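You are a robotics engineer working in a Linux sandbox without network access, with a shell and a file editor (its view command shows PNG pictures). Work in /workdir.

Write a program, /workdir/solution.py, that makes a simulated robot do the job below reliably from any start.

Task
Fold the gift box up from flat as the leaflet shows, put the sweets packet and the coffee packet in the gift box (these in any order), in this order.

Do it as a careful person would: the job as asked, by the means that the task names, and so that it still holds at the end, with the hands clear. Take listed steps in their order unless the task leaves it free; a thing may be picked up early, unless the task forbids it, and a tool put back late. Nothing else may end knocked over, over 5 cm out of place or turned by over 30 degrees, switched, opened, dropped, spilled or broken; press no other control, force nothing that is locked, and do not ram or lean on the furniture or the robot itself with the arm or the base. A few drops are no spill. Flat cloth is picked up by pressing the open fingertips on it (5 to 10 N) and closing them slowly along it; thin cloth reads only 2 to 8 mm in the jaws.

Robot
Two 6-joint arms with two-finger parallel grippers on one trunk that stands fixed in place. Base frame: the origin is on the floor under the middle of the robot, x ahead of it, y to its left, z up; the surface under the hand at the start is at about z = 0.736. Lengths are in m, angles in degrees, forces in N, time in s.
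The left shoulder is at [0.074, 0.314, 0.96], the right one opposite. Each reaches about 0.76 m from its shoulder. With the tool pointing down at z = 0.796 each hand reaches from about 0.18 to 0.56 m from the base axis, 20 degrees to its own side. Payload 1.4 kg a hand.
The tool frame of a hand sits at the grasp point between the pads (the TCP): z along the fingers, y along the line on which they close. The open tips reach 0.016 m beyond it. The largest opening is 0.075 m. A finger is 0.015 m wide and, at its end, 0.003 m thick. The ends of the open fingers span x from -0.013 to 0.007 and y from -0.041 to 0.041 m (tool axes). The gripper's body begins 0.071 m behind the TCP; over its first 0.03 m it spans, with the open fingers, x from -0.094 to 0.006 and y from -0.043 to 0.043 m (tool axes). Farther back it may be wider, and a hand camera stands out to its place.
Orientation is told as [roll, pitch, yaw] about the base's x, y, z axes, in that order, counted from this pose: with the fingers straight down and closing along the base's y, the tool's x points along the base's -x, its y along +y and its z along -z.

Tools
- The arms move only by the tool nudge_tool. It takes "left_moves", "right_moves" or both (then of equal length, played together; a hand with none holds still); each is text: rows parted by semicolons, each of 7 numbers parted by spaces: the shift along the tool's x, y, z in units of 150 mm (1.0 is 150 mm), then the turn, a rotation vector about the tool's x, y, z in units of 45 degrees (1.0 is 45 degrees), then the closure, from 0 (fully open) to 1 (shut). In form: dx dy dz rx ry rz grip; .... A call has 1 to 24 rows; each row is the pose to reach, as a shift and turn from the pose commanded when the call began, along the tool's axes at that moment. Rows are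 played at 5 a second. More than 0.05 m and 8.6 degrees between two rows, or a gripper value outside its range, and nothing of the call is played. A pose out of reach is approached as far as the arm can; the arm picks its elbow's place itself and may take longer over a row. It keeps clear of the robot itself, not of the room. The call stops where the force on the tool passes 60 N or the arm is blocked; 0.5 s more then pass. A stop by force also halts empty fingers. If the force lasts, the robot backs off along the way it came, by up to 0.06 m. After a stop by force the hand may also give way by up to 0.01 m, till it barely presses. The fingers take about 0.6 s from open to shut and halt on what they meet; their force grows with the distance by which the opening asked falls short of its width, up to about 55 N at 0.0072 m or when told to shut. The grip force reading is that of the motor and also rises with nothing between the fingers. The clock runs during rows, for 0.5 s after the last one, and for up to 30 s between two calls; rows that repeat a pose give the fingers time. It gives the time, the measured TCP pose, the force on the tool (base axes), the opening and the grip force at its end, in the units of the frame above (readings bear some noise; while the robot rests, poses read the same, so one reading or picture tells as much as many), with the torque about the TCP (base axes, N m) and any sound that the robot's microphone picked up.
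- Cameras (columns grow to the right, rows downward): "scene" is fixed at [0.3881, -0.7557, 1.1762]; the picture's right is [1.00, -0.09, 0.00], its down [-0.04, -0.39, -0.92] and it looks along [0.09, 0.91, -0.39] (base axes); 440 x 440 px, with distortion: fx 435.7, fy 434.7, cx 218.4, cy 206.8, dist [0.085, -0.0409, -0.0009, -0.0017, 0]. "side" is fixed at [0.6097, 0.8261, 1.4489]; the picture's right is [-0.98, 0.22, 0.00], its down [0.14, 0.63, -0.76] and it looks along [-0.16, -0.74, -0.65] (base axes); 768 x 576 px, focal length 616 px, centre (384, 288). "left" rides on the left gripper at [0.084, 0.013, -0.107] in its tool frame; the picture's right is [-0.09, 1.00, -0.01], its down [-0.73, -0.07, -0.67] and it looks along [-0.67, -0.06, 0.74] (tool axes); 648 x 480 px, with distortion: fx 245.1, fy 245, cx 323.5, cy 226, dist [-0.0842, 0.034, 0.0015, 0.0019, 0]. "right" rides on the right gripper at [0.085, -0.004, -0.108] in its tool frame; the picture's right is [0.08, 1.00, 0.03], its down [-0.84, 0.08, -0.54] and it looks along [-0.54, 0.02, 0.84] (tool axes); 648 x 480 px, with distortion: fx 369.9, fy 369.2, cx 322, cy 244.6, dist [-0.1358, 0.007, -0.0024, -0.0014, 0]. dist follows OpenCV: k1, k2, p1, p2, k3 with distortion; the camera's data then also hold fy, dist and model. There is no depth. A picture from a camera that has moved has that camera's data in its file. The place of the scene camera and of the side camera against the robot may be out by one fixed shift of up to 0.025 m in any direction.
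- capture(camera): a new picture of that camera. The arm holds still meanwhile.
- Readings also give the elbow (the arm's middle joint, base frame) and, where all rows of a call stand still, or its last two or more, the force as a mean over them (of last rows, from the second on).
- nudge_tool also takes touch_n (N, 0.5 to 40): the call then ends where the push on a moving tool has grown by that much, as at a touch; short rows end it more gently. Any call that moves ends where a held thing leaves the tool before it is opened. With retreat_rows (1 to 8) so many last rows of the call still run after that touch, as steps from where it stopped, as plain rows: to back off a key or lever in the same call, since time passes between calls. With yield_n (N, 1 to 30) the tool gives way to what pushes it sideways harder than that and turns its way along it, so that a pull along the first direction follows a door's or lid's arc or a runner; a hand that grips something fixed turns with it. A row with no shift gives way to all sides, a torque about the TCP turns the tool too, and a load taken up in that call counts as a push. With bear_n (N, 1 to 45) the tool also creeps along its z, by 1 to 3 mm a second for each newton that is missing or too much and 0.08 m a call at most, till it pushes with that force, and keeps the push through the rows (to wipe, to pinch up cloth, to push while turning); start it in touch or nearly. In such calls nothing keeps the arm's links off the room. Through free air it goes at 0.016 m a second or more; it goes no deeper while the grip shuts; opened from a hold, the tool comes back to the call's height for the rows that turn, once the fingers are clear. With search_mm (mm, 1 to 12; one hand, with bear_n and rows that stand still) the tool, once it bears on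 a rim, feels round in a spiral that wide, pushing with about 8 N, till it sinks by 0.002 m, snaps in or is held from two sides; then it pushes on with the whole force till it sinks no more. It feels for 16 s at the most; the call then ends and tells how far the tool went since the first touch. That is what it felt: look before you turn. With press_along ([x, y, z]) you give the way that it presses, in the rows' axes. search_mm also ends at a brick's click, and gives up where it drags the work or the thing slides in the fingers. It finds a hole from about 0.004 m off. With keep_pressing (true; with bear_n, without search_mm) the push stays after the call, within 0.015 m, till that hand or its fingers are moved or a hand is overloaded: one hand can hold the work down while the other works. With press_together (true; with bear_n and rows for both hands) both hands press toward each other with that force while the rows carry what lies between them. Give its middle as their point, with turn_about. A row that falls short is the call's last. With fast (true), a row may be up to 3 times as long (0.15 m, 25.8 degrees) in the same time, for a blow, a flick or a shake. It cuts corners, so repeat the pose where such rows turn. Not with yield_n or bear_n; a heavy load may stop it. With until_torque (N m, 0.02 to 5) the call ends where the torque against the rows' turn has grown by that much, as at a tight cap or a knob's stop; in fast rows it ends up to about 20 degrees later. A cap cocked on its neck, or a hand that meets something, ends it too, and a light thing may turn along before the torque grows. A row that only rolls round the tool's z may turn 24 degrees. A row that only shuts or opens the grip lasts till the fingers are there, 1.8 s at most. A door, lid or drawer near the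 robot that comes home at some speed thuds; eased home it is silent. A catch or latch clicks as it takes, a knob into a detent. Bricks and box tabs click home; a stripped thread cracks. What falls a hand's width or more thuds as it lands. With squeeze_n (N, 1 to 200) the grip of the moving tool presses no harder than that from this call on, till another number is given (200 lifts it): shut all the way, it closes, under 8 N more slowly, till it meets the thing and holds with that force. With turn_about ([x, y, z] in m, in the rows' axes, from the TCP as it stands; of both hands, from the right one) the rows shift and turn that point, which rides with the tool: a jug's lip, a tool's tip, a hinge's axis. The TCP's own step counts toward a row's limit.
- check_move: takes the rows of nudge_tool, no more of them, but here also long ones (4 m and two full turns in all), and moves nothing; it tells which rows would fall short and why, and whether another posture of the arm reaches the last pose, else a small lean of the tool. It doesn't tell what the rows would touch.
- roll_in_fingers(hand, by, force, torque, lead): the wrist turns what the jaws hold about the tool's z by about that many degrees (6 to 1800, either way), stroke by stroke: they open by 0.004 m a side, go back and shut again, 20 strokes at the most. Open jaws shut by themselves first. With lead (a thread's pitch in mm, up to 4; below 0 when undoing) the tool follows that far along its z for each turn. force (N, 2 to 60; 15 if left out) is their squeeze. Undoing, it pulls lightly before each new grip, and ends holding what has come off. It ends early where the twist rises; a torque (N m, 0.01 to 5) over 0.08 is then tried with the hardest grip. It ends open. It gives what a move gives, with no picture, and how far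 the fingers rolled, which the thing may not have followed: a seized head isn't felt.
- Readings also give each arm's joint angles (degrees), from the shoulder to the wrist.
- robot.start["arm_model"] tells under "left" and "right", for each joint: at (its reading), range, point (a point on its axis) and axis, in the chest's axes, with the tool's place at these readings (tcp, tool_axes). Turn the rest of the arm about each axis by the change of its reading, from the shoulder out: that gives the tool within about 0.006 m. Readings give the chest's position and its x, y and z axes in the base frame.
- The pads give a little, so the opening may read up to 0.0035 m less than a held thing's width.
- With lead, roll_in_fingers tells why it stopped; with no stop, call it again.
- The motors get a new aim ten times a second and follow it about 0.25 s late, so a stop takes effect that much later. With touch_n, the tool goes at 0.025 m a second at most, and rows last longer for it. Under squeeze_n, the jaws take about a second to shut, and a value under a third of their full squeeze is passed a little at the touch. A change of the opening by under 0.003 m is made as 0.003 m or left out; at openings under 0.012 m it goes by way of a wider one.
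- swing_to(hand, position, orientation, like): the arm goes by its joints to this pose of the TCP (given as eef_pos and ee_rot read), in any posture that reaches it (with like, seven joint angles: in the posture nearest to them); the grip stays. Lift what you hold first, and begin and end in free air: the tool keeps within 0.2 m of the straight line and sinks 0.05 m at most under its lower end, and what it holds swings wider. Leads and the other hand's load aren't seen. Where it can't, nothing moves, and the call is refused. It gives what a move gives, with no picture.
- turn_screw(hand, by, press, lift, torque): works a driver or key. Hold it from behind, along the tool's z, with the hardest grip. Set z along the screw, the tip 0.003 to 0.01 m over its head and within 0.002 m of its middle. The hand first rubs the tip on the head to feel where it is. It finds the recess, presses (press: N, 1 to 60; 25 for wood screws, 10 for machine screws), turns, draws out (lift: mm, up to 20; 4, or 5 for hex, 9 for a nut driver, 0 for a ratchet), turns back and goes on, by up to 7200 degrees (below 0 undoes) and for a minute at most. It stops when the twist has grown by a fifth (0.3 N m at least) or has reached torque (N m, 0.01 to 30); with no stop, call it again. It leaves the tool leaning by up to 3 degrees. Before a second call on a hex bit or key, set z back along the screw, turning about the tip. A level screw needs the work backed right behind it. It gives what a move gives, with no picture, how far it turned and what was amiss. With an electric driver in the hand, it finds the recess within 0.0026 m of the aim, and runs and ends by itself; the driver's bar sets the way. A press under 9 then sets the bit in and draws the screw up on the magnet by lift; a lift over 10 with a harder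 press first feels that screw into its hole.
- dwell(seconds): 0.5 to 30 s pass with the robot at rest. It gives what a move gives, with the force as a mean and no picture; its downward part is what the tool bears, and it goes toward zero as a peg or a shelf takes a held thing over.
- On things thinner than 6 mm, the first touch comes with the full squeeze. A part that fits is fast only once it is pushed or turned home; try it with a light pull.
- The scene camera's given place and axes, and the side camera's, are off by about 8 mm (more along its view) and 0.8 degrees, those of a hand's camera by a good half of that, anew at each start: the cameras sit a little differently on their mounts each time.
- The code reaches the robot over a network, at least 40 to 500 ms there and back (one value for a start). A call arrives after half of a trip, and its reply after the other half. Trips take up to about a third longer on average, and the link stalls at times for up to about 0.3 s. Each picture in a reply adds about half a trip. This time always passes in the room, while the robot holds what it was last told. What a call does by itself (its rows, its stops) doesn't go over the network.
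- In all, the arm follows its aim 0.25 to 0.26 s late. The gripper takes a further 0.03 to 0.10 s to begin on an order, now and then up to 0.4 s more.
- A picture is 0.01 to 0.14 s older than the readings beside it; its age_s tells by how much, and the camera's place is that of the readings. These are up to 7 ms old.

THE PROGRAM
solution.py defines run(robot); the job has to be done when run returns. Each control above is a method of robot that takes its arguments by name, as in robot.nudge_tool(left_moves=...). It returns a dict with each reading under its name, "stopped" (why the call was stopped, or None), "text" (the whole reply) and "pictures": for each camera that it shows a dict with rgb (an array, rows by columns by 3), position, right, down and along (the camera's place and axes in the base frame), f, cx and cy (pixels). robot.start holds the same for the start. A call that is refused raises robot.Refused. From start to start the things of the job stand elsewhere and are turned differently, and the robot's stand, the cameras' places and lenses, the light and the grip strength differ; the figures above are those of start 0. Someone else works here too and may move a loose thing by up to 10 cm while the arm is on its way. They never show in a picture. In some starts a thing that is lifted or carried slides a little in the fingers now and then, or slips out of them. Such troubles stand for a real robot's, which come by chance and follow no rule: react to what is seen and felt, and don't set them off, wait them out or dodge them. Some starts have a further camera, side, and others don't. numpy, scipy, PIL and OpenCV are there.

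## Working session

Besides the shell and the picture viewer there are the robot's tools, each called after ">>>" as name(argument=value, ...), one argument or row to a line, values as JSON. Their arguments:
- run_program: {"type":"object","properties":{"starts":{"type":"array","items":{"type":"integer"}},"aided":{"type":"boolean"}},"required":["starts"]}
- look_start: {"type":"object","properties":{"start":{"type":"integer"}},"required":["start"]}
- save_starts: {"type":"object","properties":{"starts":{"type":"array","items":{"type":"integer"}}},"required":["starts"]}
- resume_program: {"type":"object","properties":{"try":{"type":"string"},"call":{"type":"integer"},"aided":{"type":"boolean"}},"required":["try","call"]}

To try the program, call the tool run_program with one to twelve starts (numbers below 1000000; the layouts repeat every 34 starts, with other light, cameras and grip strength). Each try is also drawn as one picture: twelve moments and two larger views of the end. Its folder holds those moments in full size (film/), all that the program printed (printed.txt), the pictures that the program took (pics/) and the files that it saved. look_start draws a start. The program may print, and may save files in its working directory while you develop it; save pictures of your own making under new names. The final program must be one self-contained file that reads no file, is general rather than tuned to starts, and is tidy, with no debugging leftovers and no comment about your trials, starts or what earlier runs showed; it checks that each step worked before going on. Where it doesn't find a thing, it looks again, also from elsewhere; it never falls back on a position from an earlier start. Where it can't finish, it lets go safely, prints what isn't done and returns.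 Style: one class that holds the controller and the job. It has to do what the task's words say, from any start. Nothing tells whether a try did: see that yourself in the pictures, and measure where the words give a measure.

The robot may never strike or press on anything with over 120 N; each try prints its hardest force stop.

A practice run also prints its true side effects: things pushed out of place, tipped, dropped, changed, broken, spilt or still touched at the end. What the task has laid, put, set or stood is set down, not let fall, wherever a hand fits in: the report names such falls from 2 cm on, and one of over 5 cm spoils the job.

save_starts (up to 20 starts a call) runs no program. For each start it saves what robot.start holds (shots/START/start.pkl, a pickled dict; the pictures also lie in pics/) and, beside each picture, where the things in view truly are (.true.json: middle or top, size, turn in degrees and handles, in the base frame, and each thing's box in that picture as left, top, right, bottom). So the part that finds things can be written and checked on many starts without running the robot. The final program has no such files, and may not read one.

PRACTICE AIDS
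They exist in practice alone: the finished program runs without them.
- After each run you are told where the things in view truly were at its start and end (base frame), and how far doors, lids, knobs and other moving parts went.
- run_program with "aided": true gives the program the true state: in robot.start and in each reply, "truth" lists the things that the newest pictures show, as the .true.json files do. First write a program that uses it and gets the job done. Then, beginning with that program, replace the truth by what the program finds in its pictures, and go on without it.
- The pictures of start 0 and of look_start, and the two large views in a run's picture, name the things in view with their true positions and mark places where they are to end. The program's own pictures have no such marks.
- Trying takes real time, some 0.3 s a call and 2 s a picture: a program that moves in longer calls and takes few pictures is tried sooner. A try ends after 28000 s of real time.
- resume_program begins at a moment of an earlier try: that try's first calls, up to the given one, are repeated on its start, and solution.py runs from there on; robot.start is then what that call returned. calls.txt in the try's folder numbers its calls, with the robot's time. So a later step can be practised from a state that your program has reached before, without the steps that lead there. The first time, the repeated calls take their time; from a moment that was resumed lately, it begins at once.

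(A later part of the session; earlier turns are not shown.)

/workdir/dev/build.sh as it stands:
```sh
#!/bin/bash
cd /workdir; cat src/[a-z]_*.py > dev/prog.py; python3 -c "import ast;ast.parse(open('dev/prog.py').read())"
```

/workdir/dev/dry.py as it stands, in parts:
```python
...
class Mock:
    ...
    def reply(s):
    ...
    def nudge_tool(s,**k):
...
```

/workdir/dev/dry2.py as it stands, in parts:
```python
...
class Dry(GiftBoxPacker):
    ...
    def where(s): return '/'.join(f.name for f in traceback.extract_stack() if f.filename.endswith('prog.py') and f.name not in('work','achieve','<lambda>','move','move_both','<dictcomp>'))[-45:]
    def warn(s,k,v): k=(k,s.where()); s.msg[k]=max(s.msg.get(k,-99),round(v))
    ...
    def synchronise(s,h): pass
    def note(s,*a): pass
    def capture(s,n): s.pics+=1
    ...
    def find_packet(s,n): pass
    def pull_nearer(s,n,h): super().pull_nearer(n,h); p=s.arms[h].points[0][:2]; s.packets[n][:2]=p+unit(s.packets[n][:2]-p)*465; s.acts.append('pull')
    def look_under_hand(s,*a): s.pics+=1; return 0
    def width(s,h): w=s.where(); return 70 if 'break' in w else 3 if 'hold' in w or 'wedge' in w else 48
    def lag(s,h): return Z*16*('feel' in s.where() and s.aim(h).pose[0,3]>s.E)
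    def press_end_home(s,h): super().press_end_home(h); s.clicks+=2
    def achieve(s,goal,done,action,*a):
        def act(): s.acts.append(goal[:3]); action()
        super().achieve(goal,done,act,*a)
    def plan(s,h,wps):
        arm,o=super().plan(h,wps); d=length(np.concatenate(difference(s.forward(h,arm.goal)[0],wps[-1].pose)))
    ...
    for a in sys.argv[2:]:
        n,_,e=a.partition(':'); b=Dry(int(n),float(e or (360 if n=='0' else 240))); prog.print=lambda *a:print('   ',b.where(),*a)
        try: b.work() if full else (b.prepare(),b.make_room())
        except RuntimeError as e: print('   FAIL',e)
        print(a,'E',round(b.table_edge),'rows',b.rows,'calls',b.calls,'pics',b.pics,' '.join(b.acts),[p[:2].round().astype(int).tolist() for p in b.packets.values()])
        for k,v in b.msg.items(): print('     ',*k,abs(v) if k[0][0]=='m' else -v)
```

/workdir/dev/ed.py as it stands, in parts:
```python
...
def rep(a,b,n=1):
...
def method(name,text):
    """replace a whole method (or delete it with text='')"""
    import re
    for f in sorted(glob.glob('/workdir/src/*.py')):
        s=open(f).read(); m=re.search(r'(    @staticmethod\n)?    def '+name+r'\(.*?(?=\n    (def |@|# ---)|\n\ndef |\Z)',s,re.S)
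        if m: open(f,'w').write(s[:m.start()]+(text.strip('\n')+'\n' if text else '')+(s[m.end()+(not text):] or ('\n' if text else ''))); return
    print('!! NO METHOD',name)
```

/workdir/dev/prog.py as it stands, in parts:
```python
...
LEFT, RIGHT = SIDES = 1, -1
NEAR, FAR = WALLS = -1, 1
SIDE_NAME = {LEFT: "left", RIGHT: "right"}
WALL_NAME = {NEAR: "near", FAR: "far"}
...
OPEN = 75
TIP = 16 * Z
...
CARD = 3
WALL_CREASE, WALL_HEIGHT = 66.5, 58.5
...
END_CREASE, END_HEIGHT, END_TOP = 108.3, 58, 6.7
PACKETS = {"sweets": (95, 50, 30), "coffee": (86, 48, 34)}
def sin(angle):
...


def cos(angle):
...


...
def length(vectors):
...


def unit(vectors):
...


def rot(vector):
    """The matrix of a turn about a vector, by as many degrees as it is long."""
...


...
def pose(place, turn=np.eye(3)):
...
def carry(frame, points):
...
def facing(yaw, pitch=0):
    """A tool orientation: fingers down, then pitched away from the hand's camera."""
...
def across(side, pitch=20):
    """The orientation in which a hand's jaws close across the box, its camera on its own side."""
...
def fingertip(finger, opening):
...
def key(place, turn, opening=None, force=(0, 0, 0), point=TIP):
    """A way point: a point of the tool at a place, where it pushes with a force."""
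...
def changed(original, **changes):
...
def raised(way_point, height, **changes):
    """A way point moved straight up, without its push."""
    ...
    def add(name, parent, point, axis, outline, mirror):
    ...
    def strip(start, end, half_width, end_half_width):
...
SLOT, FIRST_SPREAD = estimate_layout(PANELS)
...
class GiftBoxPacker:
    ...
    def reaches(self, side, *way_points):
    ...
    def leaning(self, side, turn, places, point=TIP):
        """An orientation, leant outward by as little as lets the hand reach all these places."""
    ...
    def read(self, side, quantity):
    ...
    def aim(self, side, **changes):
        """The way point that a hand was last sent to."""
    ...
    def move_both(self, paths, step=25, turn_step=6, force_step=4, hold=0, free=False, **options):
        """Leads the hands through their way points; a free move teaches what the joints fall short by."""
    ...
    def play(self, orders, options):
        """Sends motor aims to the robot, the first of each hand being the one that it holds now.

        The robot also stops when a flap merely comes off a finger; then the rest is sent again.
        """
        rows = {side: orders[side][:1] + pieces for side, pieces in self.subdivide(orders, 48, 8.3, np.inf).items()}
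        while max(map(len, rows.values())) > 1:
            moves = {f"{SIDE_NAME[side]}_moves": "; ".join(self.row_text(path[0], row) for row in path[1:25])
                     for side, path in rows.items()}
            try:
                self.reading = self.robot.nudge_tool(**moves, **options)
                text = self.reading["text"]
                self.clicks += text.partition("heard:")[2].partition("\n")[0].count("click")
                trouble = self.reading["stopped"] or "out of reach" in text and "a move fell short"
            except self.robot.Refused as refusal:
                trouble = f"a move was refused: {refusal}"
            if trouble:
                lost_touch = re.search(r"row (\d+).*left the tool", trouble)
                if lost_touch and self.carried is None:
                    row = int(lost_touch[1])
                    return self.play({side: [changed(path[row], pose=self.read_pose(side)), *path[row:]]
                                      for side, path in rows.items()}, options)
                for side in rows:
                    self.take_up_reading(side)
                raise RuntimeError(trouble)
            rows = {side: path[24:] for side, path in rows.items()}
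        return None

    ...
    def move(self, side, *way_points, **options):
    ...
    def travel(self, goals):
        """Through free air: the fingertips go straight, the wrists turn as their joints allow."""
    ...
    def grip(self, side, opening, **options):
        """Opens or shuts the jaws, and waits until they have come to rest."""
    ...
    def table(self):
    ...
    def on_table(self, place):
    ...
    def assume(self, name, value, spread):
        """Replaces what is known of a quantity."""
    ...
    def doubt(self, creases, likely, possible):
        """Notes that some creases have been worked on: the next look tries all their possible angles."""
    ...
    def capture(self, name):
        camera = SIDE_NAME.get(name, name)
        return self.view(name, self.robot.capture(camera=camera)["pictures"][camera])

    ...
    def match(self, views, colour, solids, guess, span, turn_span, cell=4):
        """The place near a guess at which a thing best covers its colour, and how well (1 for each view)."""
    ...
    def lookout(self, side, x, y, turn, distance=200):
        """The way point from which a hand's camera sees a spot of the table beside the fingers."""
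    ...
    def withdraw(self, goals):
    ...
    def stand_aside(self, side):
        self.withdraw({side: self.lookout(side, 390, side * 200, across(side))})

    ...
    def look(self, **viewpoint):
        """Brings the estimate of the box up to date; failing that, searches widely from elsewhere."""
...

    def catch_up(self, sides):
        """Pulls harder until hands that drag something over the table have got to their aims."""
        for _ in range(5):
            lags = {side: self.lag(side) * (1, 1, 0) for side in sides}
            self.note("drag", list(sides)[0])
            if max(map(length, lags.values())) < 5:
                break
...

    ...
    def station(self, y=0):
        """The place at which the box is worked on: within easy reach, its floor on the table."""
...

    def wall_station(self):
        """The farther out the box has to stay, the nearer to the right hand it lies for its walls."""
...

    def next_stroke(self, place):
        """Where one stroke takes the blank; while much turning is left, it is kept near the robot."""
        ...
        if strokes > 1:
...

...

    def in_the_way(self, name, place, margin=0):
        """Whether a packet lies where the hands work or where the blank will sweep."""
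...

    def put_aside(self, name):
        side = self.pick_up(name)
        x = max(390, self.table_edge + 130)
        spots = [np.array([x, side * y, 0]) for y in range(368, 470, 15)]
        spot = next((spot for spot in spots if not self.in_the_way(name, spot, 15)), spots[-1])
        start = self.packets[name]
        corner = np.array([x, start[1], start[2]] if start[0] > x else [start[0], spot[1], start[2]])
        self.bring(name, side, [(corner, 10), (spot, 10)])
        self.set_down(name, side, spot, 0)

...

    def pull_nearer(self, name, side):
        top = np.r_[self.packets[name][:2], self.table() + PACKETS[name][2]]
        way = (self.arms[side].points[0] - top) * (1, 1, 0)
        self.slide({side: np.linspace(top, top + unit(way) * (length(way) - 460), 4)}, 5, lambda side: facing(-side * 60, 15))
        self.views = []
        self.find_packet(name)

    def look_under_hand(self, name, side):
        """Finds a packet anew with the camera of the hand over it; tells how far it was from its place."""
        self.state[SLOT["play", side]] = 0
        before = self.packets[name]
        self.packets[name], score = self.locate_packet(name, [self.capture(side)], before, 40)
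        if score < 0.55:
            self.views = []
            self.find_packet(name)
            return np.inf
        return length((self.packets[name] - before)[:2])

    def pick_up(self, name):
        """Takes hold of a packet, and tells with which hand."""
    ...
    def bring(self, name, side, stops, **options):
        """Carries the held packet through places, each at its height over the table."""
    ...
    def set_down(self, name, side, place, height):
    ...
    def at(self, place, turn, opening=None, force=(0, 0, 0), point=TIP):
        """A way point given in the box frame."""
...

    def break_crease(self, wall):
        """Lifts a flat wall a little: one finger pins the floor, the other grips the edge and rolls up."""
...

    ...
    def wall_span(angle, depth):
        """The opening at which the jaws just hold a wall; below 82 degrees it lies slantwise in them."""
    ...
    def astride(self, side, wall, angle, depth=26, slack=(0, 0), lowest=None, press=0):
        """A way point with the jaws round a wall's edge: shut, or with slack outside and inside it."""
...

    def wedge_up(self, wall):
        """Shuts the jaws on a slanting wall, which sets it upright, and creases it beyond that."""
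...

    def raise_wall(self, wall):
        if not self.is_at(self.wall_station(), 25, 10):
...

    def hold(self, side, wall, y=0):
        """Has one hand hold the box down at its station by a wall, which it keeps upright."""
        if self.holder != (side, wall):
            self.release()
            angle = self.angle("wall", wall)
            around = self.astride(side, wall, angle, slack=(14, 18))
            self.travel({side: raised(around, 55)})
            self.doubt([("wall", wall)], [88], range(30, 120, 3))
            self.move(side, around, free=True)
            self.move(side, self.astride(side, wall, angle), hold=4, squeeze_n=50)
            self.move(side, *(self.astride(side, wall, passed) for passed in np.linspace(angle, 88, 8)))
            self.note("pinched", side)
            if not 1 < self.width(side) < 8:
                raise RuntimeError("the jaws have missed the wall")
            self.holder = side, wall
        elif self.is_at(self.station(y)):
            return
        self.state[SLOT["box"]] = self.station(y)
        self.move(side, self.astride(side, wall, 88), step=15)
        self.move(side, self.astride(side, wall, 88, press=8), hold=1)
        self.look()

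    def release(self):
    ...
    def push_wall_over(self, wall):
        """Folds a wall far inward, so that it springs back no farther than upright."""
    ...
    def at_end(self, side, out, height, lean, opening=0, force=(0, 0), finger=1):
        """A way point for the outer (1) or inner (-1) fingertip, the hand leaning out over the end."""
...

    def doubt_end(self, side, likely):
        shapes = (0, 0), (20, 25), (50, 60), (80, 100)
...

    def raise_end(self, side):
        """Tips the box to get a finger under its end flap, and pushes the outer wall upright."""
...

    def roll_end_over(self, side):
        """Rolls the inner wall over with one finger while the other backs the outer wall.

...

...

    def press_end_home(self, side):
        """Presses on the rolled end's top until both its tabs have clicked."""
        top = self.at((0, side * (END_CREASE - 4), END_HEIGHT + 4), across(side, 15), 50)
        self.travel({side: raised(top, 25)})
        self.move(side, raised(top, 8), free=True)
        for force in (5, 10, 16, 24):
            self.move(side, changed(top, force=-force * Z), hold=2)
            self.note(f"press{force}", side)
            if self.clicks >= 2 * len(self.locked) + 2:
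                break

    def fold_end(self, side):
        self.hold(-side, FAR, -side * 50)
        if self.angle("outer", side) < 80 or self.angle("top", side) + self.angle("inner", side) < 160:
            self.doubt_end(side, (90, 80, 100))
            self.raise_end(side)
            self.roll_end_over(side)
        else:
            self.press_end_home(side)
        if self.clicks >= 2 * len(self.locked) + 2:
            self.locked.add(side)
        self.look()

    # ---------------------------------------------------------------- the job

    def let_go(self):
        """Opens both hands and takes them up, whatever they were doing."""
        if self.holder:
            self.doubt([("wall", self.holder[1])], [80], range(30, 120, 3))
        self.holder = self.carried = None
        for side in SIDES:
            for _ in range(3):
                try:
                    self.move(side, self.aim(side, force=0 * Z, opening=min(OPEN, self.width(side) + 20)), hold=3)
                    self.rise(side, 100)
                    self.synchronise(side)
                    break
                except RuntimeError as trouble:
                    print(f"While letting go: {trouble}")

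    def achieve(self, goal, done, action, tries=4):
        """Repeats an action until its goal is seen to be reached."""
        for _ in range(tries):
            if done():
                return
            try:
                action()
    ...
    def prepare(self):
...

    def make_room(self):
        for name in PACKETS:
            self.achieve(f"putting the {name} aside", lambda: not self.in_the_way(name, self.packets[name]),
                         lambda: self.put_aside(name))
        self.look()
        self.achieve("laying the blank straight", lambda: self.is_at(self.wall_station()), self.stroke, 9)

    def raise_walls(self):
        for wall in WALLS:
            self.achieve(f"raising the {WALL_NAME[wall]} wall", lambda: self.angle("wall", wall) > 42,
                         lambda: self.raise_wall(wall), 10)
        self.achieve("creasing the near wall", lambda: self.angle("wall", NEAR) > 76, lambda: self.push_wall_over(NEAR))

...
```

>>> resume_program(
  try="045_start4",
  call=247,
  aided=true,
)

```text
start 4: the program ran to its end; ended at 393 s after 19 calls; force stops 0; side effects: giftbox back is still touched; picture: runs/047_start4/film.png
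truly, at the start (base frame, m): gift box middle [0.407, -0.094, 0.732], turned -87.0 degrees; sweets packet middle [0.253, 0.223, 0.745], turned -95.0 degrees; gift box inside top [0.411, -0.094, 0.734], turned -87.0 degrees; coffee packet middle [0.424, -0.394, 0.749], turned 28.0 degrees; gift box left front ear middle [0.306, 0.036, 0.732], turned to 0.0 degrees (shut 90.0, open 0.0); gift box left outer wall middle [0.4, 0.044, 0.732], turned to 0.0 degrees (shut 90.0, open 0.0); gift box left wall top middle [0.398, 0.076, 0.732], turned to 0.0 degrees (shut 90.0, open 0.0); gift box left inner wall middle [0.397, 0.108, 0.732], turned to 0.0 degrees (shut 90.0, open 0.0); gift box front wall middle [0.311, -0.099, 0.732], turned to 0.0 degrees (shut 90.0, open 0.0); gift box right front ear middle [0.319, -0.233, 0.732], turned to 0.0 degrees (shut 90.0, open 0.0); gift box right wall top middle [0.415, -0.263, 0.732], turned to 0.0 degrees (shut 90.0, open 0.0); gift box left back ear middle [0.494, 0.045, 0.732], turned to 0.0 degrees (shut 90.0, open 0.0); gift box right outer wall middle [0.414, -0.231, 0.732], turned to 0.0 degrees (shut 90.0, open 0.0); gift box right inner wall middle [0.417, -0.295, 0.732], turned to 0.0 degrees (shut 90.0, open 0.0); gift box back wall middle [0.502, -0.089, 0.732], turned to 0.0 degrees (shut 90.0, open 0.0); gift box right back ear middle [0.508, -0.224, 0.732], turned to 0.0 degrees (shut 90.0, open 0.0)
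truly, at the end (base frame, m): gift box middle [0.392, 0.057, 0.732], turned -90.0 degrees; sweets packet middle [0.408, 0.367, 0.745], turned 1.0 degrees; gift box inside top [0.396, 0.057, 0.734], turned -90.0 degrees; coffee packet middle [0.424, -0.394, 0.749], turned 28.0 degrees; gift box left back ear middle [0.43, 0.161, 0.762], turned to 92.1 degrees (shut 90.0, open 0.0); gift box back wall middle [0.46, 0.057, 0.761], turned to 86.8 degrees (shut 90.0, open 0.0); gift box right wall top middle [0.392, -0.048, 0.791], turned to 80.5 degrees (shut 90.0, open 0.0); gift box left outer wall middle [0.392, 0.194, 0.732], turned to 0.1 degrees (shut 90.0, open 0.0); gift box right outer wall middle [0.392, -0.052, 0.761], turned to 89.6 degrees (shut 90.0, open 0.0); gift box left front ear middle [0.353, 0.166, 0.761], turned to 82.1 degrees (shut 90.0, open 0.0); gift box right inner wall middle [0.392, -0.045, 0.763], turned to 98.7 degrees (shut 90.0, open 0.0); gift box right front ear middle [0.354, -0.048, 0.761], turned to 89.6 degrees (shut 90.0, open 0.0); gift box left wall top middle [0.391, 0.227, 0.732], turned to -0.0 degrees (shut 90.0, open 0.0); gift box front wall middle [0.324, 0.057, 0.761], turned to 87.7 degrees (shut 90.0, open 0.0); gift box left inner wall middle [0.391, 0.259, 0.732], turned to -0.0 degrees (shut 90.0, open 0.0); leaflet middle [0.789, -0.086, 0.863], turned -83.0 degrees
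truly, parts that move: gift box left front ear turns from 90 (shut) to 0 (open) degrees: 0 at the start, 0 to 82.1 on the way, 82.1 at the end; gift box left outer wall turns from 90 (shut) to 0 (open) degrees: 0 at the start, 0 to 0.1 on the way, 0.1 at the end; gift box left wall top turns from 90 (shut) to 0 (open) degrees: 0 at the start, 0 to 0 on the way, -0 at the end; gift box left inner wall turns from 90 (shut) to 0 (open) degrees: 0 at the start, 0 to 0 on the way, -0 at the end; gift box front wall turns from 90 (shut) to 0 (open) degrees: 0 at the start, 0 to 87.7 on the way, 87.7 at the end; gift box right front ear turns from 90 (shut) to 0 (open) degrees: 0 at the start, 0 to 89.6 on the way, 89.6 at the end; gift box right wall top turns from 90 (shut) to 0 (open) degrees: 0 at the start, 0 to 98.1 on the way, 80.5 at the end; gift box left back ear turns from 90 (shut) to 0 (open) degrees: 0 at the start, 0 to 92.1 on the way, 92.1 at the end
```

```bash
cd /workdir && cat $(ls -d runs/* | tail -1)/log.txt | cut -c1-200 | sed 's/L\[82,92[^]]*\]//'
```

```text
resumed 370.0 370.0
cams ['scene', 'side']
[89.4, 97.8, 88.7, 51.9, 89.5]
  0[w32] 371s m[-4,6,0] W[86,87]  R[89,90|88.8,97.8,54.3] |r [23,-106,17] lag[-3,-7,-6] F[-2,0,5] w33
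   !! stopped in row 3 (right hand): the held thing left the tool; the commanded pose is now the measured one
  1[w29] 373s m[-4,6,0] W[86,86]  R[90,90|89.5,98.1,59.7] |r [23,-107,17] lag[-3,-6,-6] F[0,3,6] w27
   !! stopped in row 3 (right hand): the held thing left the tool; the commanded pose is now the measured one
  2[w26] 376s m[-4,6,0] W[86,86]  R[90,90|89.5,97.8,62.2] |r [23,-106,17] lag[-3,-7,-5] F[4,5,10] w26
  3[w23] 377s m[-4,6,0] W[85,86]  R[90,90|89.8,92.5,69.0] |r [24,-105,17] lag[-3,-8,-5] F[2,4,10] w24
   !! stopped in row 3 (right hand): the held thing left the tool; the commanded pose is now the measured one
  4[w20] 379s m[-4,6,0] W[84,86]  R[90,90|89.3,73.8,98.6] |r [24,-110,17] lag[-4,-3,-6] F[-1,1,2] w20
  5[w16] 380s m[-4,5,0] W[84,86]  R[90,90|89.2,75.2,96.2] |r [22,-107,17] lag[-2,-6,-5] F[-6,-2,6] w17
  6[w13] 382s m[-4,5,0] W[84,86]  R[90,90|89.4,72.5,101.1] |r [22,-107,16] lag[-2,-6,-4] F[-4,-1,5] w14
   !! stopped in row 3 (right hand): the held thing left the tool; the commanded pose is now the measured one
  7[w10] 384s m[-3,5,1] W[84,86]  R[90,90|89.6,80.3,99.3] |r [23,-106,16] lag[-3,-7,-4] F[3,5,9] w10
bias [ 0.2  0.2 -0.6 -0.5 -0.   0.3]
   !! heard: click, click
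  8[w16] 385s m[-3,5,1] W[87,87]  R[90,90|89.6,80.5,98.7] |r [21,-109,17] lag[-1,-5,-5] F[3,2,-1] w16
  9[w20] 386s m[-3,5,1] W[88,87]  R[90,90|89.6,80.5,98.7] |r [21,-112,15] lag[-1,-4,-4] F[-1,1,3] w20
  10[w28] 388s m[-3,5,0] W[88,87]  R[90,90|89.6,80.5,98.7] |r [20,-118,15] lag[0,-2,-3] F[1,2,4] w28
  11[up] 389s m[-3,5,0] W[88,87]  R[90,90|89.6,80.5,98.7] |r [24,-116,75] lag[-5,-4,0] F[0,1,-3] w28
  12[free] 390s m[-3,5,0] W[88,87]  R[90,90|89.6,80.5,98.7] |r [26,-180,111] lag[-6,0,-1] F[8,4,-1] w28
bias [ 0.2  0.4 -0.6  0.1 -0.7 -0.3]
  13[free] 392s m[-3,5,0] W[88,87]  R[90,90|89.6,80.5,98.7] |r [20,-138,81] lag[0,-2,-1] F[-8,-4,0] w28
bias [-0.   0.4 -0.4  0.2 -0.6 -0.1]
  14[free] 393s m[-3,5,0] W[88,87]  R[90,90|89.6,80.5,98.7] |r [21,-181,109] lag[-2,1,1] F[5,3,-1] w28
bias [ 0.2  0.3 -0.6  0.5 -0.5 -0.3]
```

```bash
cd /workdir && grep -n "def reroll" -A14 dev/steps_040.py | cut -c1-260
```

```text
108:def reroll(b,h,X=20):
109-    sy=SG[h]; m=lambda k,**kw:b.mv(**{h:k},**kw); R=lambda l:Rx(-sy*l)@ori(0); b.look()
110-    k=lambda u,z,l,w=0,F=None,at=None:b.K((X,sy*u,z),R(l),1-w/75,F,at=pad(sy,w/1e3) if at is None else at)
111-    def r(t,f=2.5):
112-        u,z=flap(90,t,38,3); l=np.interp(t,(0,90,130),(45,25,0)); w=max(0,(116-u)/cos(l)); return k(u,z,l,w,F=(0,-sy*f*cos(t),-f*sin(t)),at=pad(-sy,w/1e3))
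113-    b.to(**{h:k(150,120,20)}); m([k(185,100,45,60),k(175,32,45,60)]); m([k(140,32,45,60),k(112,40,40,60)],step=0.01); b.st('up',h)
114-    m([r(t) for t in np.arange(90,136,5)]); m([k(115,24,0,40),k(114,14,0,35,F=(0,0,-3))],step=0.004,hold=2); b.st('deep',h)
115-    return k,m
116-def prep(b):
117-    b.mv(right=b.rise('right',0.08)); hold(b,'right',1,y=60,t=90); reroll(b,'left')
118-def exp(b):
119-    h='left'; sy=1; X=20; m=lambda k,**kw:b.mv(**{h:k},**kw); R=lambda l:Rx(-sy*l)@ori(0)
120-    k=lambda u,z,l,w=0,F=None,at=None:b.K((X,sy*u,z),R(l),1-w/75,F,at=pad(sy,w/1e3) if at is None else at)
121-    for N in(6,10,15,20):
122-        m(k(105,18,0,0),hold=12,squeeze_n=N); b.st(f'sq{N}',h); b.log(b.r[h+'_grasp_force'])
```

```bash
cd /workdir && cp -r src tmp/src_044 && python3 - <<'E'
import sys; sys.path.insert(0,'dev')
from ed import *
for m in ('catch_up','slide','next_stroke','stroke'): method(m,'')
method('wall_station','''
    def sideways(self):
        """The farther out the box has to stay, the nearer it is drawn to the hand that raises a wall."""
        return 2.5 * (self.station()[0] - 390)
''')
method('is_at','')
method('in_the_way','''
    def clear_of_work(self):
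        """How far to the side a packet must keep from the middle to be out of the hands' way."""
        return max(315, 255 + self.sideways())

    def in_the_way(self, name):
        corners = np.array(list(product((-0.5, 0.5), repeat=3))) * PACKETS[name]
        return np.abs(carry(self.on_table(self.packets[name]), corners)[:, 1]).min() < self.clear_of_work()
''')
method('put_aside','''
    def put_aside(self, name):
        side = self.pick_up(name)
        start = self.packets[name]
        spot = np.array([max(390, self.table_edge + 130), side * (self.clear_of_work() + 53), 0])
        corner = np.array([spot[0], *start[1:]] if start[0] > spot[0] else [start[0], spot[1], start[2]])
        self.bring(name, side, [(start, 10), (corner, 10), (spot, 10)])
        self.set_down(name, side, spot, 0)
''')
method('pull_nearer','''
    def pull_nearer(self, name, side):
        """Hooks the shut fingers behind a packet and draws it toward the shoulder."""
        place = self.packets[name]
        way = (self.arms[side].points[0] - place) * (1, 1, 0)
        depth = np.abs(rot(-place[2] * Z) @ unit(way)) @ PACKETS[name] / 2
        behind = np.r_[place[:2], self.table() + 14] - unit(way) * (depth + 18)
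        drawn = behind + unit(way) * (length(way) - 420)
        turn = self.leaning(side, facing(-side * 60, 15), [behind, behind + 55 * Z, drawn])
        self.withdraw({side: key(drawn + 80 * Z, turn, 0)})
        self.move(side, key(behind + 55 * Z, turn), free=True)
        self.move(side, key(behind, turn), key(drawn, turn), step=12, hold=1)
        self.note("pulled", side)
        self.move(side, key(drawn - 15 * unit(way) + 15 * Z, turn))
        self.views = []
        self.find_packet(name)
''')
rep("self.lookout(side, 390, side * 200, across(side))","self.lookout(side, 390, side * 260, across(side))")
method('break_crease','''
    def prying(self, side, wall, roll, width=68):
        """A way point with one fingertip on the floor and the other rolled up with the wall's edge."""
        edge = WALL_CREASE + WALL_HEIGHT * cos(self.angle("wall", wall))
        return self.at((wall * (edge + 1 - width), side * 45, CARD), rot(-wall * roll * Y) @ across(side, 0),
                       force=-22 * Z, point=fingertip(-side * wall, width))

    def break_crease(self, side, wall):
        """Lifts a flat wall a little: one finger pins the floor, the other grips the edge and rolls up."""
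        edge = WALL_CREASE + WALL_HEIGHT * cos(self.angle("wall", wall))
        landing = rot(wall * 2.5 * Y) @ across(side, 0)
        over = self.at((wall * (edge + 6), side * 45, 10), landing, OPEN, point=fingertip(side * wall, OPEN))
        self.travel({side: raised(over, 60)})
        self.move(side, over, step=10, free=True)
        self.move(side, self.at((wall * (edge + 6 - OPEN / 2), side * 45, CARD / 2), landing, force=-28 * Z),
                  step=6, force_step=6)
        self.move(side, self.aim(side, opening=45), hold=5, squeeze_n=12)
        self.note("sq", side)
        if self.width(side) < 60:
            raise RuntimeError("the finger has missed the wall's edge")
        rolls = [self.prying(side, wall, roll, self.width(side)) for roll in np.linspace(0, 28, 10)]
        self.doubt([("wall", wall)], [15], range(0, 60, 2))
        self.move(side, *rolls, hold=15)
        self.note("roll", side)
        self.move(side, rolls[3], turn_step=5)
        self.grip(side, OPEN)
        self.look()
''')
method('wedge_up','''
    def wedge_up(self, side, wall):
        """Shuts the jaws on a slanting wall, which sets it upright, and creases it beyond that."""
        angle = self.angle("wall", wall)
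        depth = min(30, WALL_HEIGHT * sin(angle) - 2)
        around = self.astride(side, wall, angle, depth, (7, 17), lowest=1)
        self.travel({side: raised(around, 70)})
        self.doubt([("wall", wall)], [60], range(0, 110, 3))
        self.move(side, raised(around, 9), step=12, free=True)
        self.move(side, around, self.astride(side, wall, angle, depth, (-4, 28), lowest=1), step=5, hold=2)
        self.note("down", side)
        self.state[SLOT["box"]] -= 3 * wall * rot(self.place()[2] * Z) @ X
        self.move(side, self.astride(side, wall, angle, depth, lowest=1), hold=4, squeeze_n=30)
        self.note("sq", side)
        angles = np.arange(angle, 82, 0.25)
        rows = np.cumsum(np.maximum(-np.gradient(self.wall_span(angles, depth)) / 2, 0.25 / 4))
        self.move(side, *(self.astride(side, wall, passed, depth)
                          for passed in np.interp(np.arange(1, rows[-1] + 1), rows, angles)), hold=2)
        self.note("up", side)
        if not 1 < self.width(side) < 12:
            raise RuntimeError("the wall has slipped out of the jaws")
        self.move(side, *(self.astride(side, wall, passed, depth, press=5) for passed in np.linspace(82, 114, 7)),
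                  hold=14, squeeze_n=60)
        self.note("114", side)
        self.move(side, *(self.astride(side, wall, passed, depth) for passed in np.linspace(110, 88, 5)))
        self.draw_box(side, wall, side * self.sideways() * (not self.stands(-wall)), depth)
        self.note("drawn", side)
        self.grip(side, 40)
        self.look()

    def draw_box(self, side, wall, y, depth=26):
        """Draws the box to its station by the wall in the jaws; it is turned near the robot."""
        start, goal = self.place(), self.station(y)
        turning = abs(sin(start[2]))
        midway = goal[0] - 30 * turning, y + (side * 100 - y) * turning, start[2]
        path = []
        for self.state[SLOT["box"]] in np.linspace(midway, goal, 2 + int(abs(start[2]) / 8)):
            path.append(self.astride(side, wall, 88, depth))
        self.move(side, *path, step=15)

    def stands(self, wall):
        return self.angle("wall", wall) > 42

    def turn_frame_round(self):
        """The blank is the same from both ends, so its frame may be taken either way round."""
        self.state[SLOT["box"][2]] -= np.copysign(180, self.place()[2])
        for wall, angle in [(wall, self.angle("wall", -wall)) for wall in WALLS]:
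            self.assume(("wall", wall), angle, 1)

    def strain(self, side, wall):
        """How awkward it is for a hand to raise a wall where the blank lies now."""
        ends = [self.prying(side, wall, roll) for roll in (-6, 32)]
        ends += [self.astride(side, wall, angle, 14) for angle in (15, 118)]
        if self.stands(wall) or not self.reaches(side, *ends):
            return np.inf
        spot = ends[0].pose[:2, 3]
        stretch = abs(length(spot - self.arms[side].points[0, :2]) - 380) + 2 * max(0, 290 - spot[0])
        return stretch + 1.5 * abs(self.place()[2]) - 200 * (self.angle("wall", wall) > 6)
''')
method('raise_wall','''
    def raise_wall(self):
        """Takes the handiest of the long walls a step further."""
        options = []
        for turned in (True, False):
            self.turn_frame_round()
            options += [(self.strain(side, wall), turned, side, wall) for side, wall in product(SIDES, WALLS)]
        strain, turned, side, wall = min(options)
        if np.isinf(strain):
            raise RuntimeError("no wall is within reach")
        if turned:
            self.turn_frame_round()
        self.note(f"{WALL_NAME[wall]} {strain:.0f} {turned}", side)
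        self.stand_aside(-side)
        if self.angle("wall", wall) < 10:
            self.break_crease(side, wall)
        else:
            self.wedge_up(side, wall)
''')
method('hold','''
    def hold(self, side, wall, y=0):
        """Has one hand hold the box down at its station by a wall, which it keeps upright."""
        if self.holder != (side, wall):
            self.release()
            angle = self.angle("wall", wall)
            around = self.astride(side, wall, angle, slack=(14, 18))
            self.travel({side: raised(around, 55)})
            self.doubt([("wall", wall)], [88], range(30, 120, 3))
            self.move(side, around, free=True)
            self.move(side, self.astride(side, wall, angle), hold=4, squeeze_n=50)
            self.move(side, *(self.astride(side, wall, passed) for passed in np.linspace(angle, 88, 8)))
            self.note("pinched", side)
            self.holder = side, wall
        elif length(self.place() - self.station(y)) < 15 and self.width(side) > 1:
            return
        if not 1 < self.width(side) < 8:
            raise RuntimeError("the wall is not in the jaws")
        self.draw_box(side, wall, y)
        self.move(side, self.astride(side, wall, 88, press=8), hold=1)
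        self.look()
''')
method('roll_end_over','''
    def rolling(self, side, bend):
        """A way point with one finger on the inner wall, bent over so far, and one backing the outer wall."""
        out = END_CREASE - END_TOP * sin(bend / 2) - 38 * sin(bend) + CARD * cos(bend)
        height = CARD / 2 + END_HEIGHT + END_TOP * cos(bend / 2) + 38 * cos(bend) + CARD * sin(bend)
        lean = np.interp(bend, (0, 90, 130), (45, 25, 0))
        return self.at_end(side, out, height, lean, (117 - out) / cos(lean),
                           (-2.5 * cos(bend), -2.5 * sin(bend)), finger=-1)

    def roll_end_over(self, side):
        """Stands the outer wall up and rolls the inner wall over the ears, also if it was bent before."""
        bent = self.angle("outer", side) > 30 and self.angle("top", side) + self.angle("inner", side) > 65
        self.doubt_end(side)
        if bent:
            self.travel({side: self.at_end(side, 185, 100, 45, 60)})
            self.move(side, self.at_end(side, 180, 22, 45, 60), free=True)
            self.move(side, self.at_end(side, 140, 28, 45, 60), self.at_end(side, 112, 40, 40, 60, (-2, 0)), step=10)
        else:
            self.raise_end(side)
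            self.move(side, self.at_end(side, 118, 60, 50), self.at_end(side, 120, 95, 45), step=10)
        self.move(side, *(self.rolling(side, bend) for bend in np.arange(90 * bent, 136, 3.75)), hold=4)
        self.note("rolled", side)
        self.move(side, self.at_end(side, 115, 24, 0, 40), step=4)

    def seat_tabs(self, side):
        """Narrows the jaws bit by bit to just the double wall; squeezed, its tabs could not drop in."""
        self.move(side, self.at_end(side, 114, 12, 0, 35, (0, -3)), step=4, hold=8)
        self.note("deep", side)
        for opening in np.linspace(32, 13.4, 7):
            self.move(side, self.at_end(side, 113, 12, 0, opening, (0, -3)), hold=1)
        for gap in (10.3, 9.7, 10.9, 9.1):
            for opening, hold in ((gap, 14), (gap + 3.2, 3)):
                self.move(side, self.at_end(side, 113, 12, 0, opening, (0, -3)), hold=hold)
                self.note(f"gap{opening:.1f}", side)
            if self.clicks:
                break
        self.move(side, self.at_end(side, 120, 14, 0, 28), step=2, hold=2)
''')
method('doubt_end','''
    def doubt_end(self, side):
        shapes = (0, 0), (20, 25), (55, 35), (50, 60), (80, 100)
        self.doubt([(part, side) for part in ("outer", "top", "inner")], (90, 80, 100),
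                   [(outer, *shape) for outer in range(0, 91, 5) for shape in shapes])
''')
method('press_end_home','''
    def press_end_home(self, side):
        top = self.at((0, side * (END_CREASE - 4), END_HEIGHT + 4), across(side, 15), 50)
        self.travel({side: raised(top, 25)})
        self.move(side, raised(top, 8), free=True)
        self.move(side, top, changed(top, force=-22 * Z), force_step=3, hold=4)
        self.note("press", side)
        self.move(side, top, force_step=6)
''')
method('fold_end','''
    def fold_end(self, side):
        self.hold(-side, FAR, -side * 50)
        if self.angle("outer", side) < 75:
            self.clicks = 0
            self.roll_end_over(side)
        else:
            self.travel({side: self.at_end(side, 122, 85, 0, 35)})
            self.doubt_end(side)
            self.move(side, self.at_end(side, 120, 30, 0, 35), step=8)
        self.seat_tabs(side)
        self.look()
        if self.angle("outer", side) > 75:
            self.press_end_home(side)
            self.doubt_end(side)
            self.look()
        if self.clicks and self.angle("outer", side) > 75:
            self.locked.add(side)
''')
method('let_go','''
    def let_go(self):
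        """Opens both hands and takes them up and apart, whatever they were doing."""
        if self.holder:
            self.doubt([("wall", self.holder[1])], [80], range(30, 120, 3))
        self.holder = self.carried = None
        paths = {}
        for side in SIDES:
            tool = self.tool(side)
            tip, opening = carry(tool, TIP), min(OPEN, self.width(side) + 24)
            outward, missing = side * Y * (side * tip[1] < 250), max(0, self.table() + 70 - tip[2])
            shifts = [0] * 4 + [12 * outward + missing * Z, 50 * outward + (missing + 20) * Z]
            paths[side] = [key(tip + shift, tool[:3, :3], opening) for shift in shifts]
        for ways in (paths, *({side: paths[side][-1:]} for side in SIDES * 2)):
            try:
                self.move_both(ways, squeeze_n=200)
            except RuntimeError as trouble:
                print(f"While letting go: {trouble}")
        for side in SIDES:
            self.synchronise(side)
''')
method('make_room','''
    def make_room(self):
        for name in PACKETS:
            self.achieve(f"putting the {name} aside", lambda: not self.in_the_way(name), lambda: self.put_aside(name))
        self.look()
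''')
method('raise_walls','''
    def raise_walls(self):
        self.achieve("raising the long walls", lambda: all(map(self.stands, WALLS)), self.raise_wall, 14)
        self.achieve("creasing the near wall", lambda: self.angle("wall", NEAR) > 76, lambda: self.push_wall_over(NEAR))
''')
# central call with click counting
rep('''                self.reading = self.robot.nudge_tool(**moves, **options)
                text = self.reading["text"]
                self.clicks += text.partition("heard:")[2].partition("\\n")[0].count("click")
                trouble = self.reading["stopped"] or "out of reach" in text and "a move fell short"''','''                self.reading = self.listen(self.robot.nudge_tool(**moves, **options))
                trouble = self.reading["stopped"] or "out of reach" in self.reading["text"] and "a move fell short"''')
rep('''    @staticmethod
    def row_text(''','''    def listen(self, reply):
        self.clicks += reply["text"].partition("heard:")[2].partition("\\n")[0].count("click")
        return reply

    @staticmethod
    def row_text(''')
rep('self.robot.capture(camera=camera)["pictures"]','self.listen(self.robot.capture(camera=camera))["pictures"]')
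s=open('dev/dry2.py').read()
s=s.replace("    def note(s,*a): pass","    def note(s,t,h):\n        if t[-4:] in('True','alse'): s.acts.append(SIDE_NAME[h][0].upper()+t.replace('False','').replace(' ','').replace('True','!'))")
s=s.replace("def act(): s.acts.append(goal[:3]); action()","def act():\n            if goal[:3]!='rai': s.acts.append(goal[:3])\n            action()")
s=s.replace("(b.prepare(),b.make_room())","(b.prepare(),b.make_room(),b.raise_walls())").replace("*465","*440")
s=s.replace("'rows',b.rows,'calls',b.calls,'pics',b.pics,","*(('rows',b.rows,'calls',b.calls,'pics',b.pics) if full else ()),").replace(",[p[:2].round().astype(int).tolist() for p in b.packets.values()]","")
open('dev/dry2.py','w').write(s)
E
dev/build.sh; (python3 dev/dry2.py pre $(seq 0 16) > tmp/d1.txt 2>&1 &  python3 dev/dry2.py pre $(seq 17 33) > tmp/d2.txt 2>&1; wait); cat tmp/d1.txt tmp/d2.txt | cut -c1-150
```

```text
    raise_walls Setback with raising the long walls: no wall is within reach
    raise_walls Setback with raising the long walls: no wall is within reach
    raise_walls Setback with raising the long walls: no wall is within reach
    raise_walls Setback with raising the long walls: no wall is within reach
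    raise_walls Setback with raising the long walls: no wall is within reach
    raise_walls Setback with raising the long walls: no wall is within reach
    raise_walls Setback with raising the long walls: no wall is within reach
    raise_walls Setback with raising the long walls: no wall is within reach
    raise_walls Setback with raising the long walls: no wall is within reach
    raise_walls Setback with raising the long walls: no wall is within reach
    raise_walls Setback with raising the long walls: no wall is within reach
    raise_walls Setback with raising the long walls: no wall is within reach
    raise_walls Setback with raising the long walls: no wall is within reach
    raise_walls Setback with raising the long walls: no wall is within reach
   FAIL raising the long walls did not succeed
0 E 370 put
1 E 250 put Lfar96 Lfar-106 Rnear32 Rnear-169 cre
    raise_walls Setback with raising the long walls: no wall is within reach
    raise_walls Setback with raising the long walls: no wall is within reach
    raise_walls Setback with raising the long walls: no wall is within reach
    raise_walls Setback with raising the long walls: no wall is within reach
    raise_walls Setback with raising the long walls: no wall is within reach
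    raise_walls Setback with raising the long walls: no wall is within reach
    raise_walls Setback with raising the long walls: no wall is within reach
    raise_walls Setback with raising the long walls: no wall is within reach
    raise_walls Setback with raising the long walls: no wall is within reach
    raise_walls Setback with raising the long walls: no wall is within reach
    raise_walls Setback with raising the long walls: no wall is within reach
    raise_walls Setback with raising the long walls: no wall is within reach
    raise_walls Setback with raising the long walls: no wall is within reach
    raise_walls Setback with raising the long walls: no wall is within reach
   FAIL raising the long walls did not succeed
2 E 250 put
3 E 250 put Lnear76 Lnear-125 Lfar114 Lfar-87 cre
4 E 250 put Rnear85 Rnear-117 Rfar114 Rfar-87 cre
    raise_walls Setback with raising the long walls: no wall is within reach
    raise_walls Setback with raising the long walls: no wall is within reach
    raise_walls Setback with raising the long walls: no wall is within reach
    raise_walls Setback with raising the long walls: no wall is within reach
    raise_walls Setback with raising the long walls: no wall is within reach
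    raise_walls Setback with raising the long walls: no wall is within reach
    raise_walls Setback with raising the long walls: no wall is within reach
    raise_walls Setback with raising the long walls: no wall is within reach
    raise_walls Setback with raising the long walls: no wall is within reach
    raise_walls Setback with raising the long walls: no wall is within reach
    raise_walls Setback with raising the long walls: no wall is within reach
    raise_walls Setback with raising the long walls: no wall is within reach
    raise_walls Setback with raising the long walls: no wall is within reach
    raise_walls Setback with raising the long walls: no wall is within reach
   FAIL raising the long walls did not succeed
5 E 250 put
6 E 250 put Lnear50 Lnear-151 Rfar114 Rfar-87 cre
    raise_walls Setback with raising the long walls: no wall is within reach
    raise_walls Setback with raising the long walls: no wall is within reach
    raise_walls Setback with raising the long walls: no wall is within reach
    raise_walls Setback with raising the long walls: no wall is within reach
    raise_walls Setback with raising the long walls: no wall is within reach
    raise_walls Setback with raising the long walls: no wall is within reach
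    raise_walls Setback with raising the long walls: no wall is within reach
    raise_walls Setback with raising the long walls: no wall is within reach
    raise_walls Setback with raising the long walls: no wall is within reach
    raise_walls Setback with raising the long walls: no wall is within reach
    raise_walls Setback with raising the long walls: no wall is within reach
    raise_walls Setback with raising the long walls: no wall is within reach
    raise_walls Setback with raising the long walls: no wall is within reach
    raise_walls Setback with raising the long walls: no wall is within reach
   FAIL raising the long walls did not succeed
7 E 250 put
8 E 250 put Rnear79 Rnear-123 Rfar114 Rfar-87 cre
9 E 249 put put Lnear167 Lnear-33 Rfar114 Rfar-87 cre
10 E 211 put Lfar149 Lfar-51 Rnear32 Rnear-169 cre
11 E 235 put Rfar42 Rfar-160 Rnear32 Rnear-169 cre
12 E 250 put Rfar101 Rfar-101 Rnear32 Rnear-169 cre
13 E 224 put Lnear86 Lnear-115 Rfar114 Rfar-87 cre
    raise_walls Setback with raising the long walls: no wall is within reach
    raise_walls Setback with raising the long walls: no wall is within reach
    raise_walls Setback with raising the long walls: no wall is within reach
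    raise_walls Setback with raising the long walls: no wall is within reach
    raise_walls Setback with raising the long walls: no wall is within reach
    raise_walls Setback with raising the long walls: no wall is within reach
    raise_walls Setback with raising the long walls: no wall is within reach
    raise_walls Setback with raising the long walls: no wall is within reach
    raise_walls Setback with raising the long walls: no wall is within reach
    raise_walls Setback with raising the long walls: no wall is within reach
    raise_walls Setback with raising the long walls: no wall is within reach
    raise_walls Setback with raising the long walls: no wall is within reach
    raise_walls Setback with raising the long walls: no wall is within reach
    raise_walls Setback with raising the long walls: no wall is within reach
   FAIL raising the long walls did not succeed
14 E 250 put put
15 E 179 put Rfar96 Rfar-106 Rnear32 Rnear-169 cre
      gap are/calibrate/look/take_views/withdraw/travel 12
16 E 250 put Rnear100 Rnear-102 Lfar114 Lfar-87 cre
17 E 250 put Lnear93 Lnear-107 Rfar114 Rfar-88 cre
18 E 250 put Rfar45 Rfar-157 Rnear32 Rnear-169 cre
19 E 250 put put pull Rnear52 Rnear-149 Rfar114 Rfar-87 cre
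      camlow make_room/put_aside/pick_up/pull_nearer 51
20 E 250 put Rnear86 Rnear-115 Rfar114 Rfar-87 cre
21 E 250 put put pull Lnear142 Lnear-58 Lfar114 Lfar-87 cre
22 E 237 put Rfar48 Rfar-154 Lnear32 Lnear-169 cre
23 E 235 put Rnear172 Rnear-28 Rfar114 Rfar-87 cre
24 E 195 put Rnear172! Rnear-29 Lfar114 Lfar-87 cre
25 E 250 put Rfar71 Rfar-130 Rnear32 Rnear-169 cre
26 E 229 put put Lnear79 Lnear-127 Rfar114 Rfar-87 cre
      gap are/calibrate/look/take_views/withdraw/travel 13
    raise_walls Setback with raising the long walls: no wall is within reach
    raise_walls Setback with raising the long walls: no wall is within reach
    raise_walls Setback with raising the long walls: no wall is within reach
    raise_walls Setback with raising the long walls: no wall is within reach
    raise_walls Setback with raising the long walls: no wall is within reach
    raise_walls Setback with raising the long walls: no wall is within reach
    raise_walls Setback with raising the long walls: no wall is within reach
    raise_walls Setback with raising the long walls: no wall is within reach
    raise_walls Setback with raising the long walls: no wall is within reach
    raise_walls Setback with raising the long walls: no wall is within reach
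    raise_walls Setback with raising the long walls: no wall is within reach
    raise_walls Setback with raising the long walls: no wall is within reach
    raise_walls Setback with raising the long walls: no wall is within reach
    raise_walls Setback with raising the long walls: no wall is within reach
   FAIL raising the long walls did not succeed
27 E 250 put
28 E 201 put pull Lfar30 Lfar-168 Rnear32 Rnear-169 cre
    raise_walls Setback with raising the long walls: no wall is within reach
    raise_walls Setback with raising the long walls: no wall is within reach
    raise_walls Setback with raising the long walls: no wall is within reach
    raise_walls Setback with raising the long walls: no wall is within reach
    raise_walls Setback with raising the long walls: no wall is within reach
    raise_walls Setback with raising the long walls: no wall is within reach
    raise_walls Setback with raising the long walls: no wall is within reach
    raise_walls Setback with raising the long walls: no wall is within reach
    raise_walls Setback with raising the long walls: no wall is within reach
    raise_walls Setback with raising the long walls: no wall is within reach
    raise_walls Setback with raising the long walls: no wall is within reach
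    raise_walls Setback with raising the long walls: no wall is within reach
    raise_walls Setback with raising the long walls: no wall is within reach
    raise_walls Setback with raising the long walls: no wall is within reach
   FAIL raising the long walls did not succeed
29 E 250 put
30 E 250 put Rnear96 Rnear-104 Rfar114 Rfar-87 cre
31 E 231 put pull Rnear220! Rnear18 Rfar114 Rfar-87 cre
32 E 250 put Rnear98 Rnear-102 Lfar114 Lfar-87 cre
33 E 221 put Lfar21 Lfar-180 Rnear32 Rnear-169 cre
      gap are/calibrate/look/take_views/withdraw/travel 15
```

```bash
cd /workdir && python3 - <<'E'
import sys; sys.path.insert(0,'dev')
from ed import *
method('station','''
    def drag(self, side, start, end, press=0):
        """Brings the shut fingertips down at one place and draws them to another."""
        turn = self.leaning(side, facing(-side * 60, 15), [start, start + 55 * Z, end])
        self.withdraw({side: key(end + 80 * Z, turn, 0)})
        self.move(side, key(start + 55 * Z, turn), free=True)
        self.move(side, key(start, turn), key(start, turn, force=-press * Z), key(end, turn, force=-press * Z),
                  step=10, hold=1)
        self.note("dragged", side)
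        self.move(side, key(end - self.lag(side), turn), key(end + 10 * unit(start - end) + 20 * Z, turn))

    def pull_blank_nearer(self):
        """Slides the blank by a press on its middle or, if the fingers slip, by the edge of its end."""
        before = self.place()
        side = LEFT if before[1] > 0 else RIGHT
        self.stand_aside(-side)
        goal = self.station(side * max(60, self.sideways()))
        self.drag(side, *(carry(self.on_table(place), CARD * Z) for place in (before, goal)), press=10)
        self.state[SLOT["box"][:2]] = (before + goal)[:2] / 2
        self.look()
        if length(self.place() - before) < 15:
            self.stand_aside(-side)
            self.drag(side, *carry(self.on_table(self.place()), [(85, side * 195, 0), (-15, side * 185, 0)]), press=6)
            self.look()

    def station(self, y=0, reserve=70):
        """The place at which the box is worked on: within easy reach, its floor on the table."""
        return np.array([np.clip(self.table_edge + reserve, 390, 380 + reserve), y, 0])
''')
method('pull_nearer','''
    def pull_nearer(self, name, side):
        """Hooks the shut fingers behind a packet and draws it toward the shoulder."""
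        place = self.packets[name]
        way = (self.arms[side].points[0] - place) * (1, 1, 0)
        depth = np.abs(rot(-place[2] * Z) @ unit(way)) @ PACKETS[name] / 2
        behind = np.r_[place[:2], self.table() + 14] - unit(way) * (depth + 18)
        self.drag(side, behind, behind + unit(way) * (length(way) - 420))
        self.views = []
        self.find_packet(name)
''')
rep('''        if np.isinf(strain):
            raise RuntimeError("no wall is within reach")
        if turned:''','''        if np.isinf(strain):
            self.pull_blank_nearer()
            return
        if turned:''')
rep('''        stretch = abs(length(spot - self.arms[side].points[0, :2]) - 380) + 2 * max(0, 290 - spot[0])
        return stretch + 1.5''','''        stretch = abs(length(spot - self.arms[side].points[0, :2]) - 380)
        too_near = max(0, max(290, self.table_edge + 10 + 0.18 * abs(spot[1])) - spot[0])
        return stretch + 4 * too_near + 1.5''')
rep('''self.draw_box(side, wall, side * self.sideways() * (not self.stands(-wall)), depth)''','''for_other_wall = self.station(side * self.sideways(), 105 if wall == FAR else 70)
        self.draw_box(side, wall, self.station() if self.stands(-wall) else for_other_wall, depth)''')
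rep('def draw_box(self, side, wall, y, depth=26):','def draw_box(self, side, wall, goal, depth=26):')
rep('Draws the box to its station by','Draws the box to a place by')
rep('start, goal = self.place(), self.station(y)','start = self.place()')
rep('y + (side * 100 - y) * turning','goal[1] + (side * 100 - goal[1]) * turning')
rep('self.draw_box(side, wall, y)','self.draw_box(side, wall, self.station(y))')
s=open('dev/dry2.py').read()
s=s.replace("prog.print=lambda *a:print('   ',b.where(),*a)","prog.print=lambda *a:b.warn(a[0][-60:],0)")
s=s.replace("    def look_under_hand(","""    def drag(s,h,a,b,press=0): super().drag(h,a,b,press); s.to=b[:2] if press else None; s.acts+=['drag']*bool(press)
    def look(s,**k):
        if getattr(s,'to',None) is not None: s.state[:2]=s.to; s.to=None
        super().look(**k)
    def look_under_hand(""")
open('dev/dry2.py','w').write(s)
E
dev/build.sh; (python3 dev/dry2.py pre 2 5 7 14 27 > tmp/d1.txt 2>&1 &  python3 dev/dry2.py full 0 5:310 4 > tmp/d2.txt 2>&1; wait); cat tmp/d1.txt tmp/d2.txt | cut -c1-150
```

```text
2 E 250 put drag Lnear72 Lnear-135 Rfar114 Rfar-87 cre
5 E 250 put drag Lnear56 Lnear-150 Lfar114 Lfar-87 cre
7 E 250 put drag Lnear93 Lnear-114 Lfar114 Lfar-87 cre
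14 E 250 put put drag Rnear64 Rnear-143 Rfar114 Rfar-87 cre
27 E 250 put drag Lnear111 Lnear-96 Lfar114 Lfar-87 cre
0 E 370 rows 2322 calls 299 pics 125 put drag Lfar114 Lfar-88 Lnear149 Lnear-60 cre fol fol fol fol loc loc pac pac
      missr raise_walls/push_wall_over/hold/travel 3
      The box is folded and both packets are in it.  0
5:310 E 310 rows 2283 calls 288 pics 125 put drag Rfar125 Rfar-77 Rnear41 Rnear-168 cre fol fol fol fol loc loc pac pac
      The box is folded and both packets are in it.  0
4 E 250 rows 2125 calls 269 pics 121 put Rnear85 Rnear-117 Rfar114 Rfar-87 cre fol fol fol fol loc loc pac pac
      The box is folded and both packets are in it.  0
```

```bash
cd /workdir && cat > dev/cfg.py <<'E'
NOSIDE=lambda n:n%2==1
TRUTH=False
STOP=None
SNAP=()
EXP=None
GO_ON=False
DEC=0
E
cat > dev/sum.py <<'E'
"""sum.py RUN [start k0 k1]: brief summary of all logs of a run, or the lines between snapshots"""
import sys,glob,re
run=sys.argv[1]
if len(sys.argv)>2:
    L=open(f'/workdir/runs/{run}_start{sys.argv[2]}/log.txt').read().split('\n'); a,b=int(sys.argv[3]),int(sys.argv[4]); k=-1; last={}
    for l in L:
        m=re.match(r'(?:== |  )(\d+)[ \[]',l)
        if m: k=int(m[1])
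        if a<=k<=b and 'left the tool' not in l:
            if not l.startswith('look'):
                for t in 'WLR':
                    m=re.search(r' '+t+r'\[[^]]*\]',l)
                    if m:
                        if last.get(t)==m[0]: l=l.replace(m[0],'')
                        last[t]=m[0]
            print(re.sub(r' \d+s ',' ',l)[:210])
    sys.exit()
for d in sorted(glob.glob(f'/workdir/runs/{run}_*')):
    o=[]; qs=[]; last=None
    for l in open(d+'/log.txt'):
        l=l.strip()
        if l.startswith('=='):
            w=l.split(); g=w[2][:4]+''.join(x[0] for x in w[4:]); o.append(f'{w[1]}' if g==last else f'{g}:{w[1]}'); last=g
        elif l.startswith('look'): qs.append(float(re.search(r' q(\S+)',l)[1]))
        elif l.startswith('!!'):
            if 'left the tool' not in l: o.append('<'+re.sub(r'hand out of reach, approached as far as the arm can: rows? [\d, ]+|; the commanded pose.*','',l[3:])[:90]+'>')
        elif l.startswith('PRINT'): o.append('{'+l.split(':',1)[-1].strip()[:60]+'}')
        elif l.startswith('edge'): o.append(' '.join(l.split()[:2]))
        elif l.startswith(('GAVE','DONE','time','Traceback','File')) or 'Error' in l: o.append(l[:110])
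    c=[]
    for x in o:
        if not c or c[-1]!=x: c.append(x)
    print(d.split('start')[-1]+':',' '.join(c)[:1500],f'qmin {min(qs+[1]):.2f}')
E
```

```text
(no output)
```

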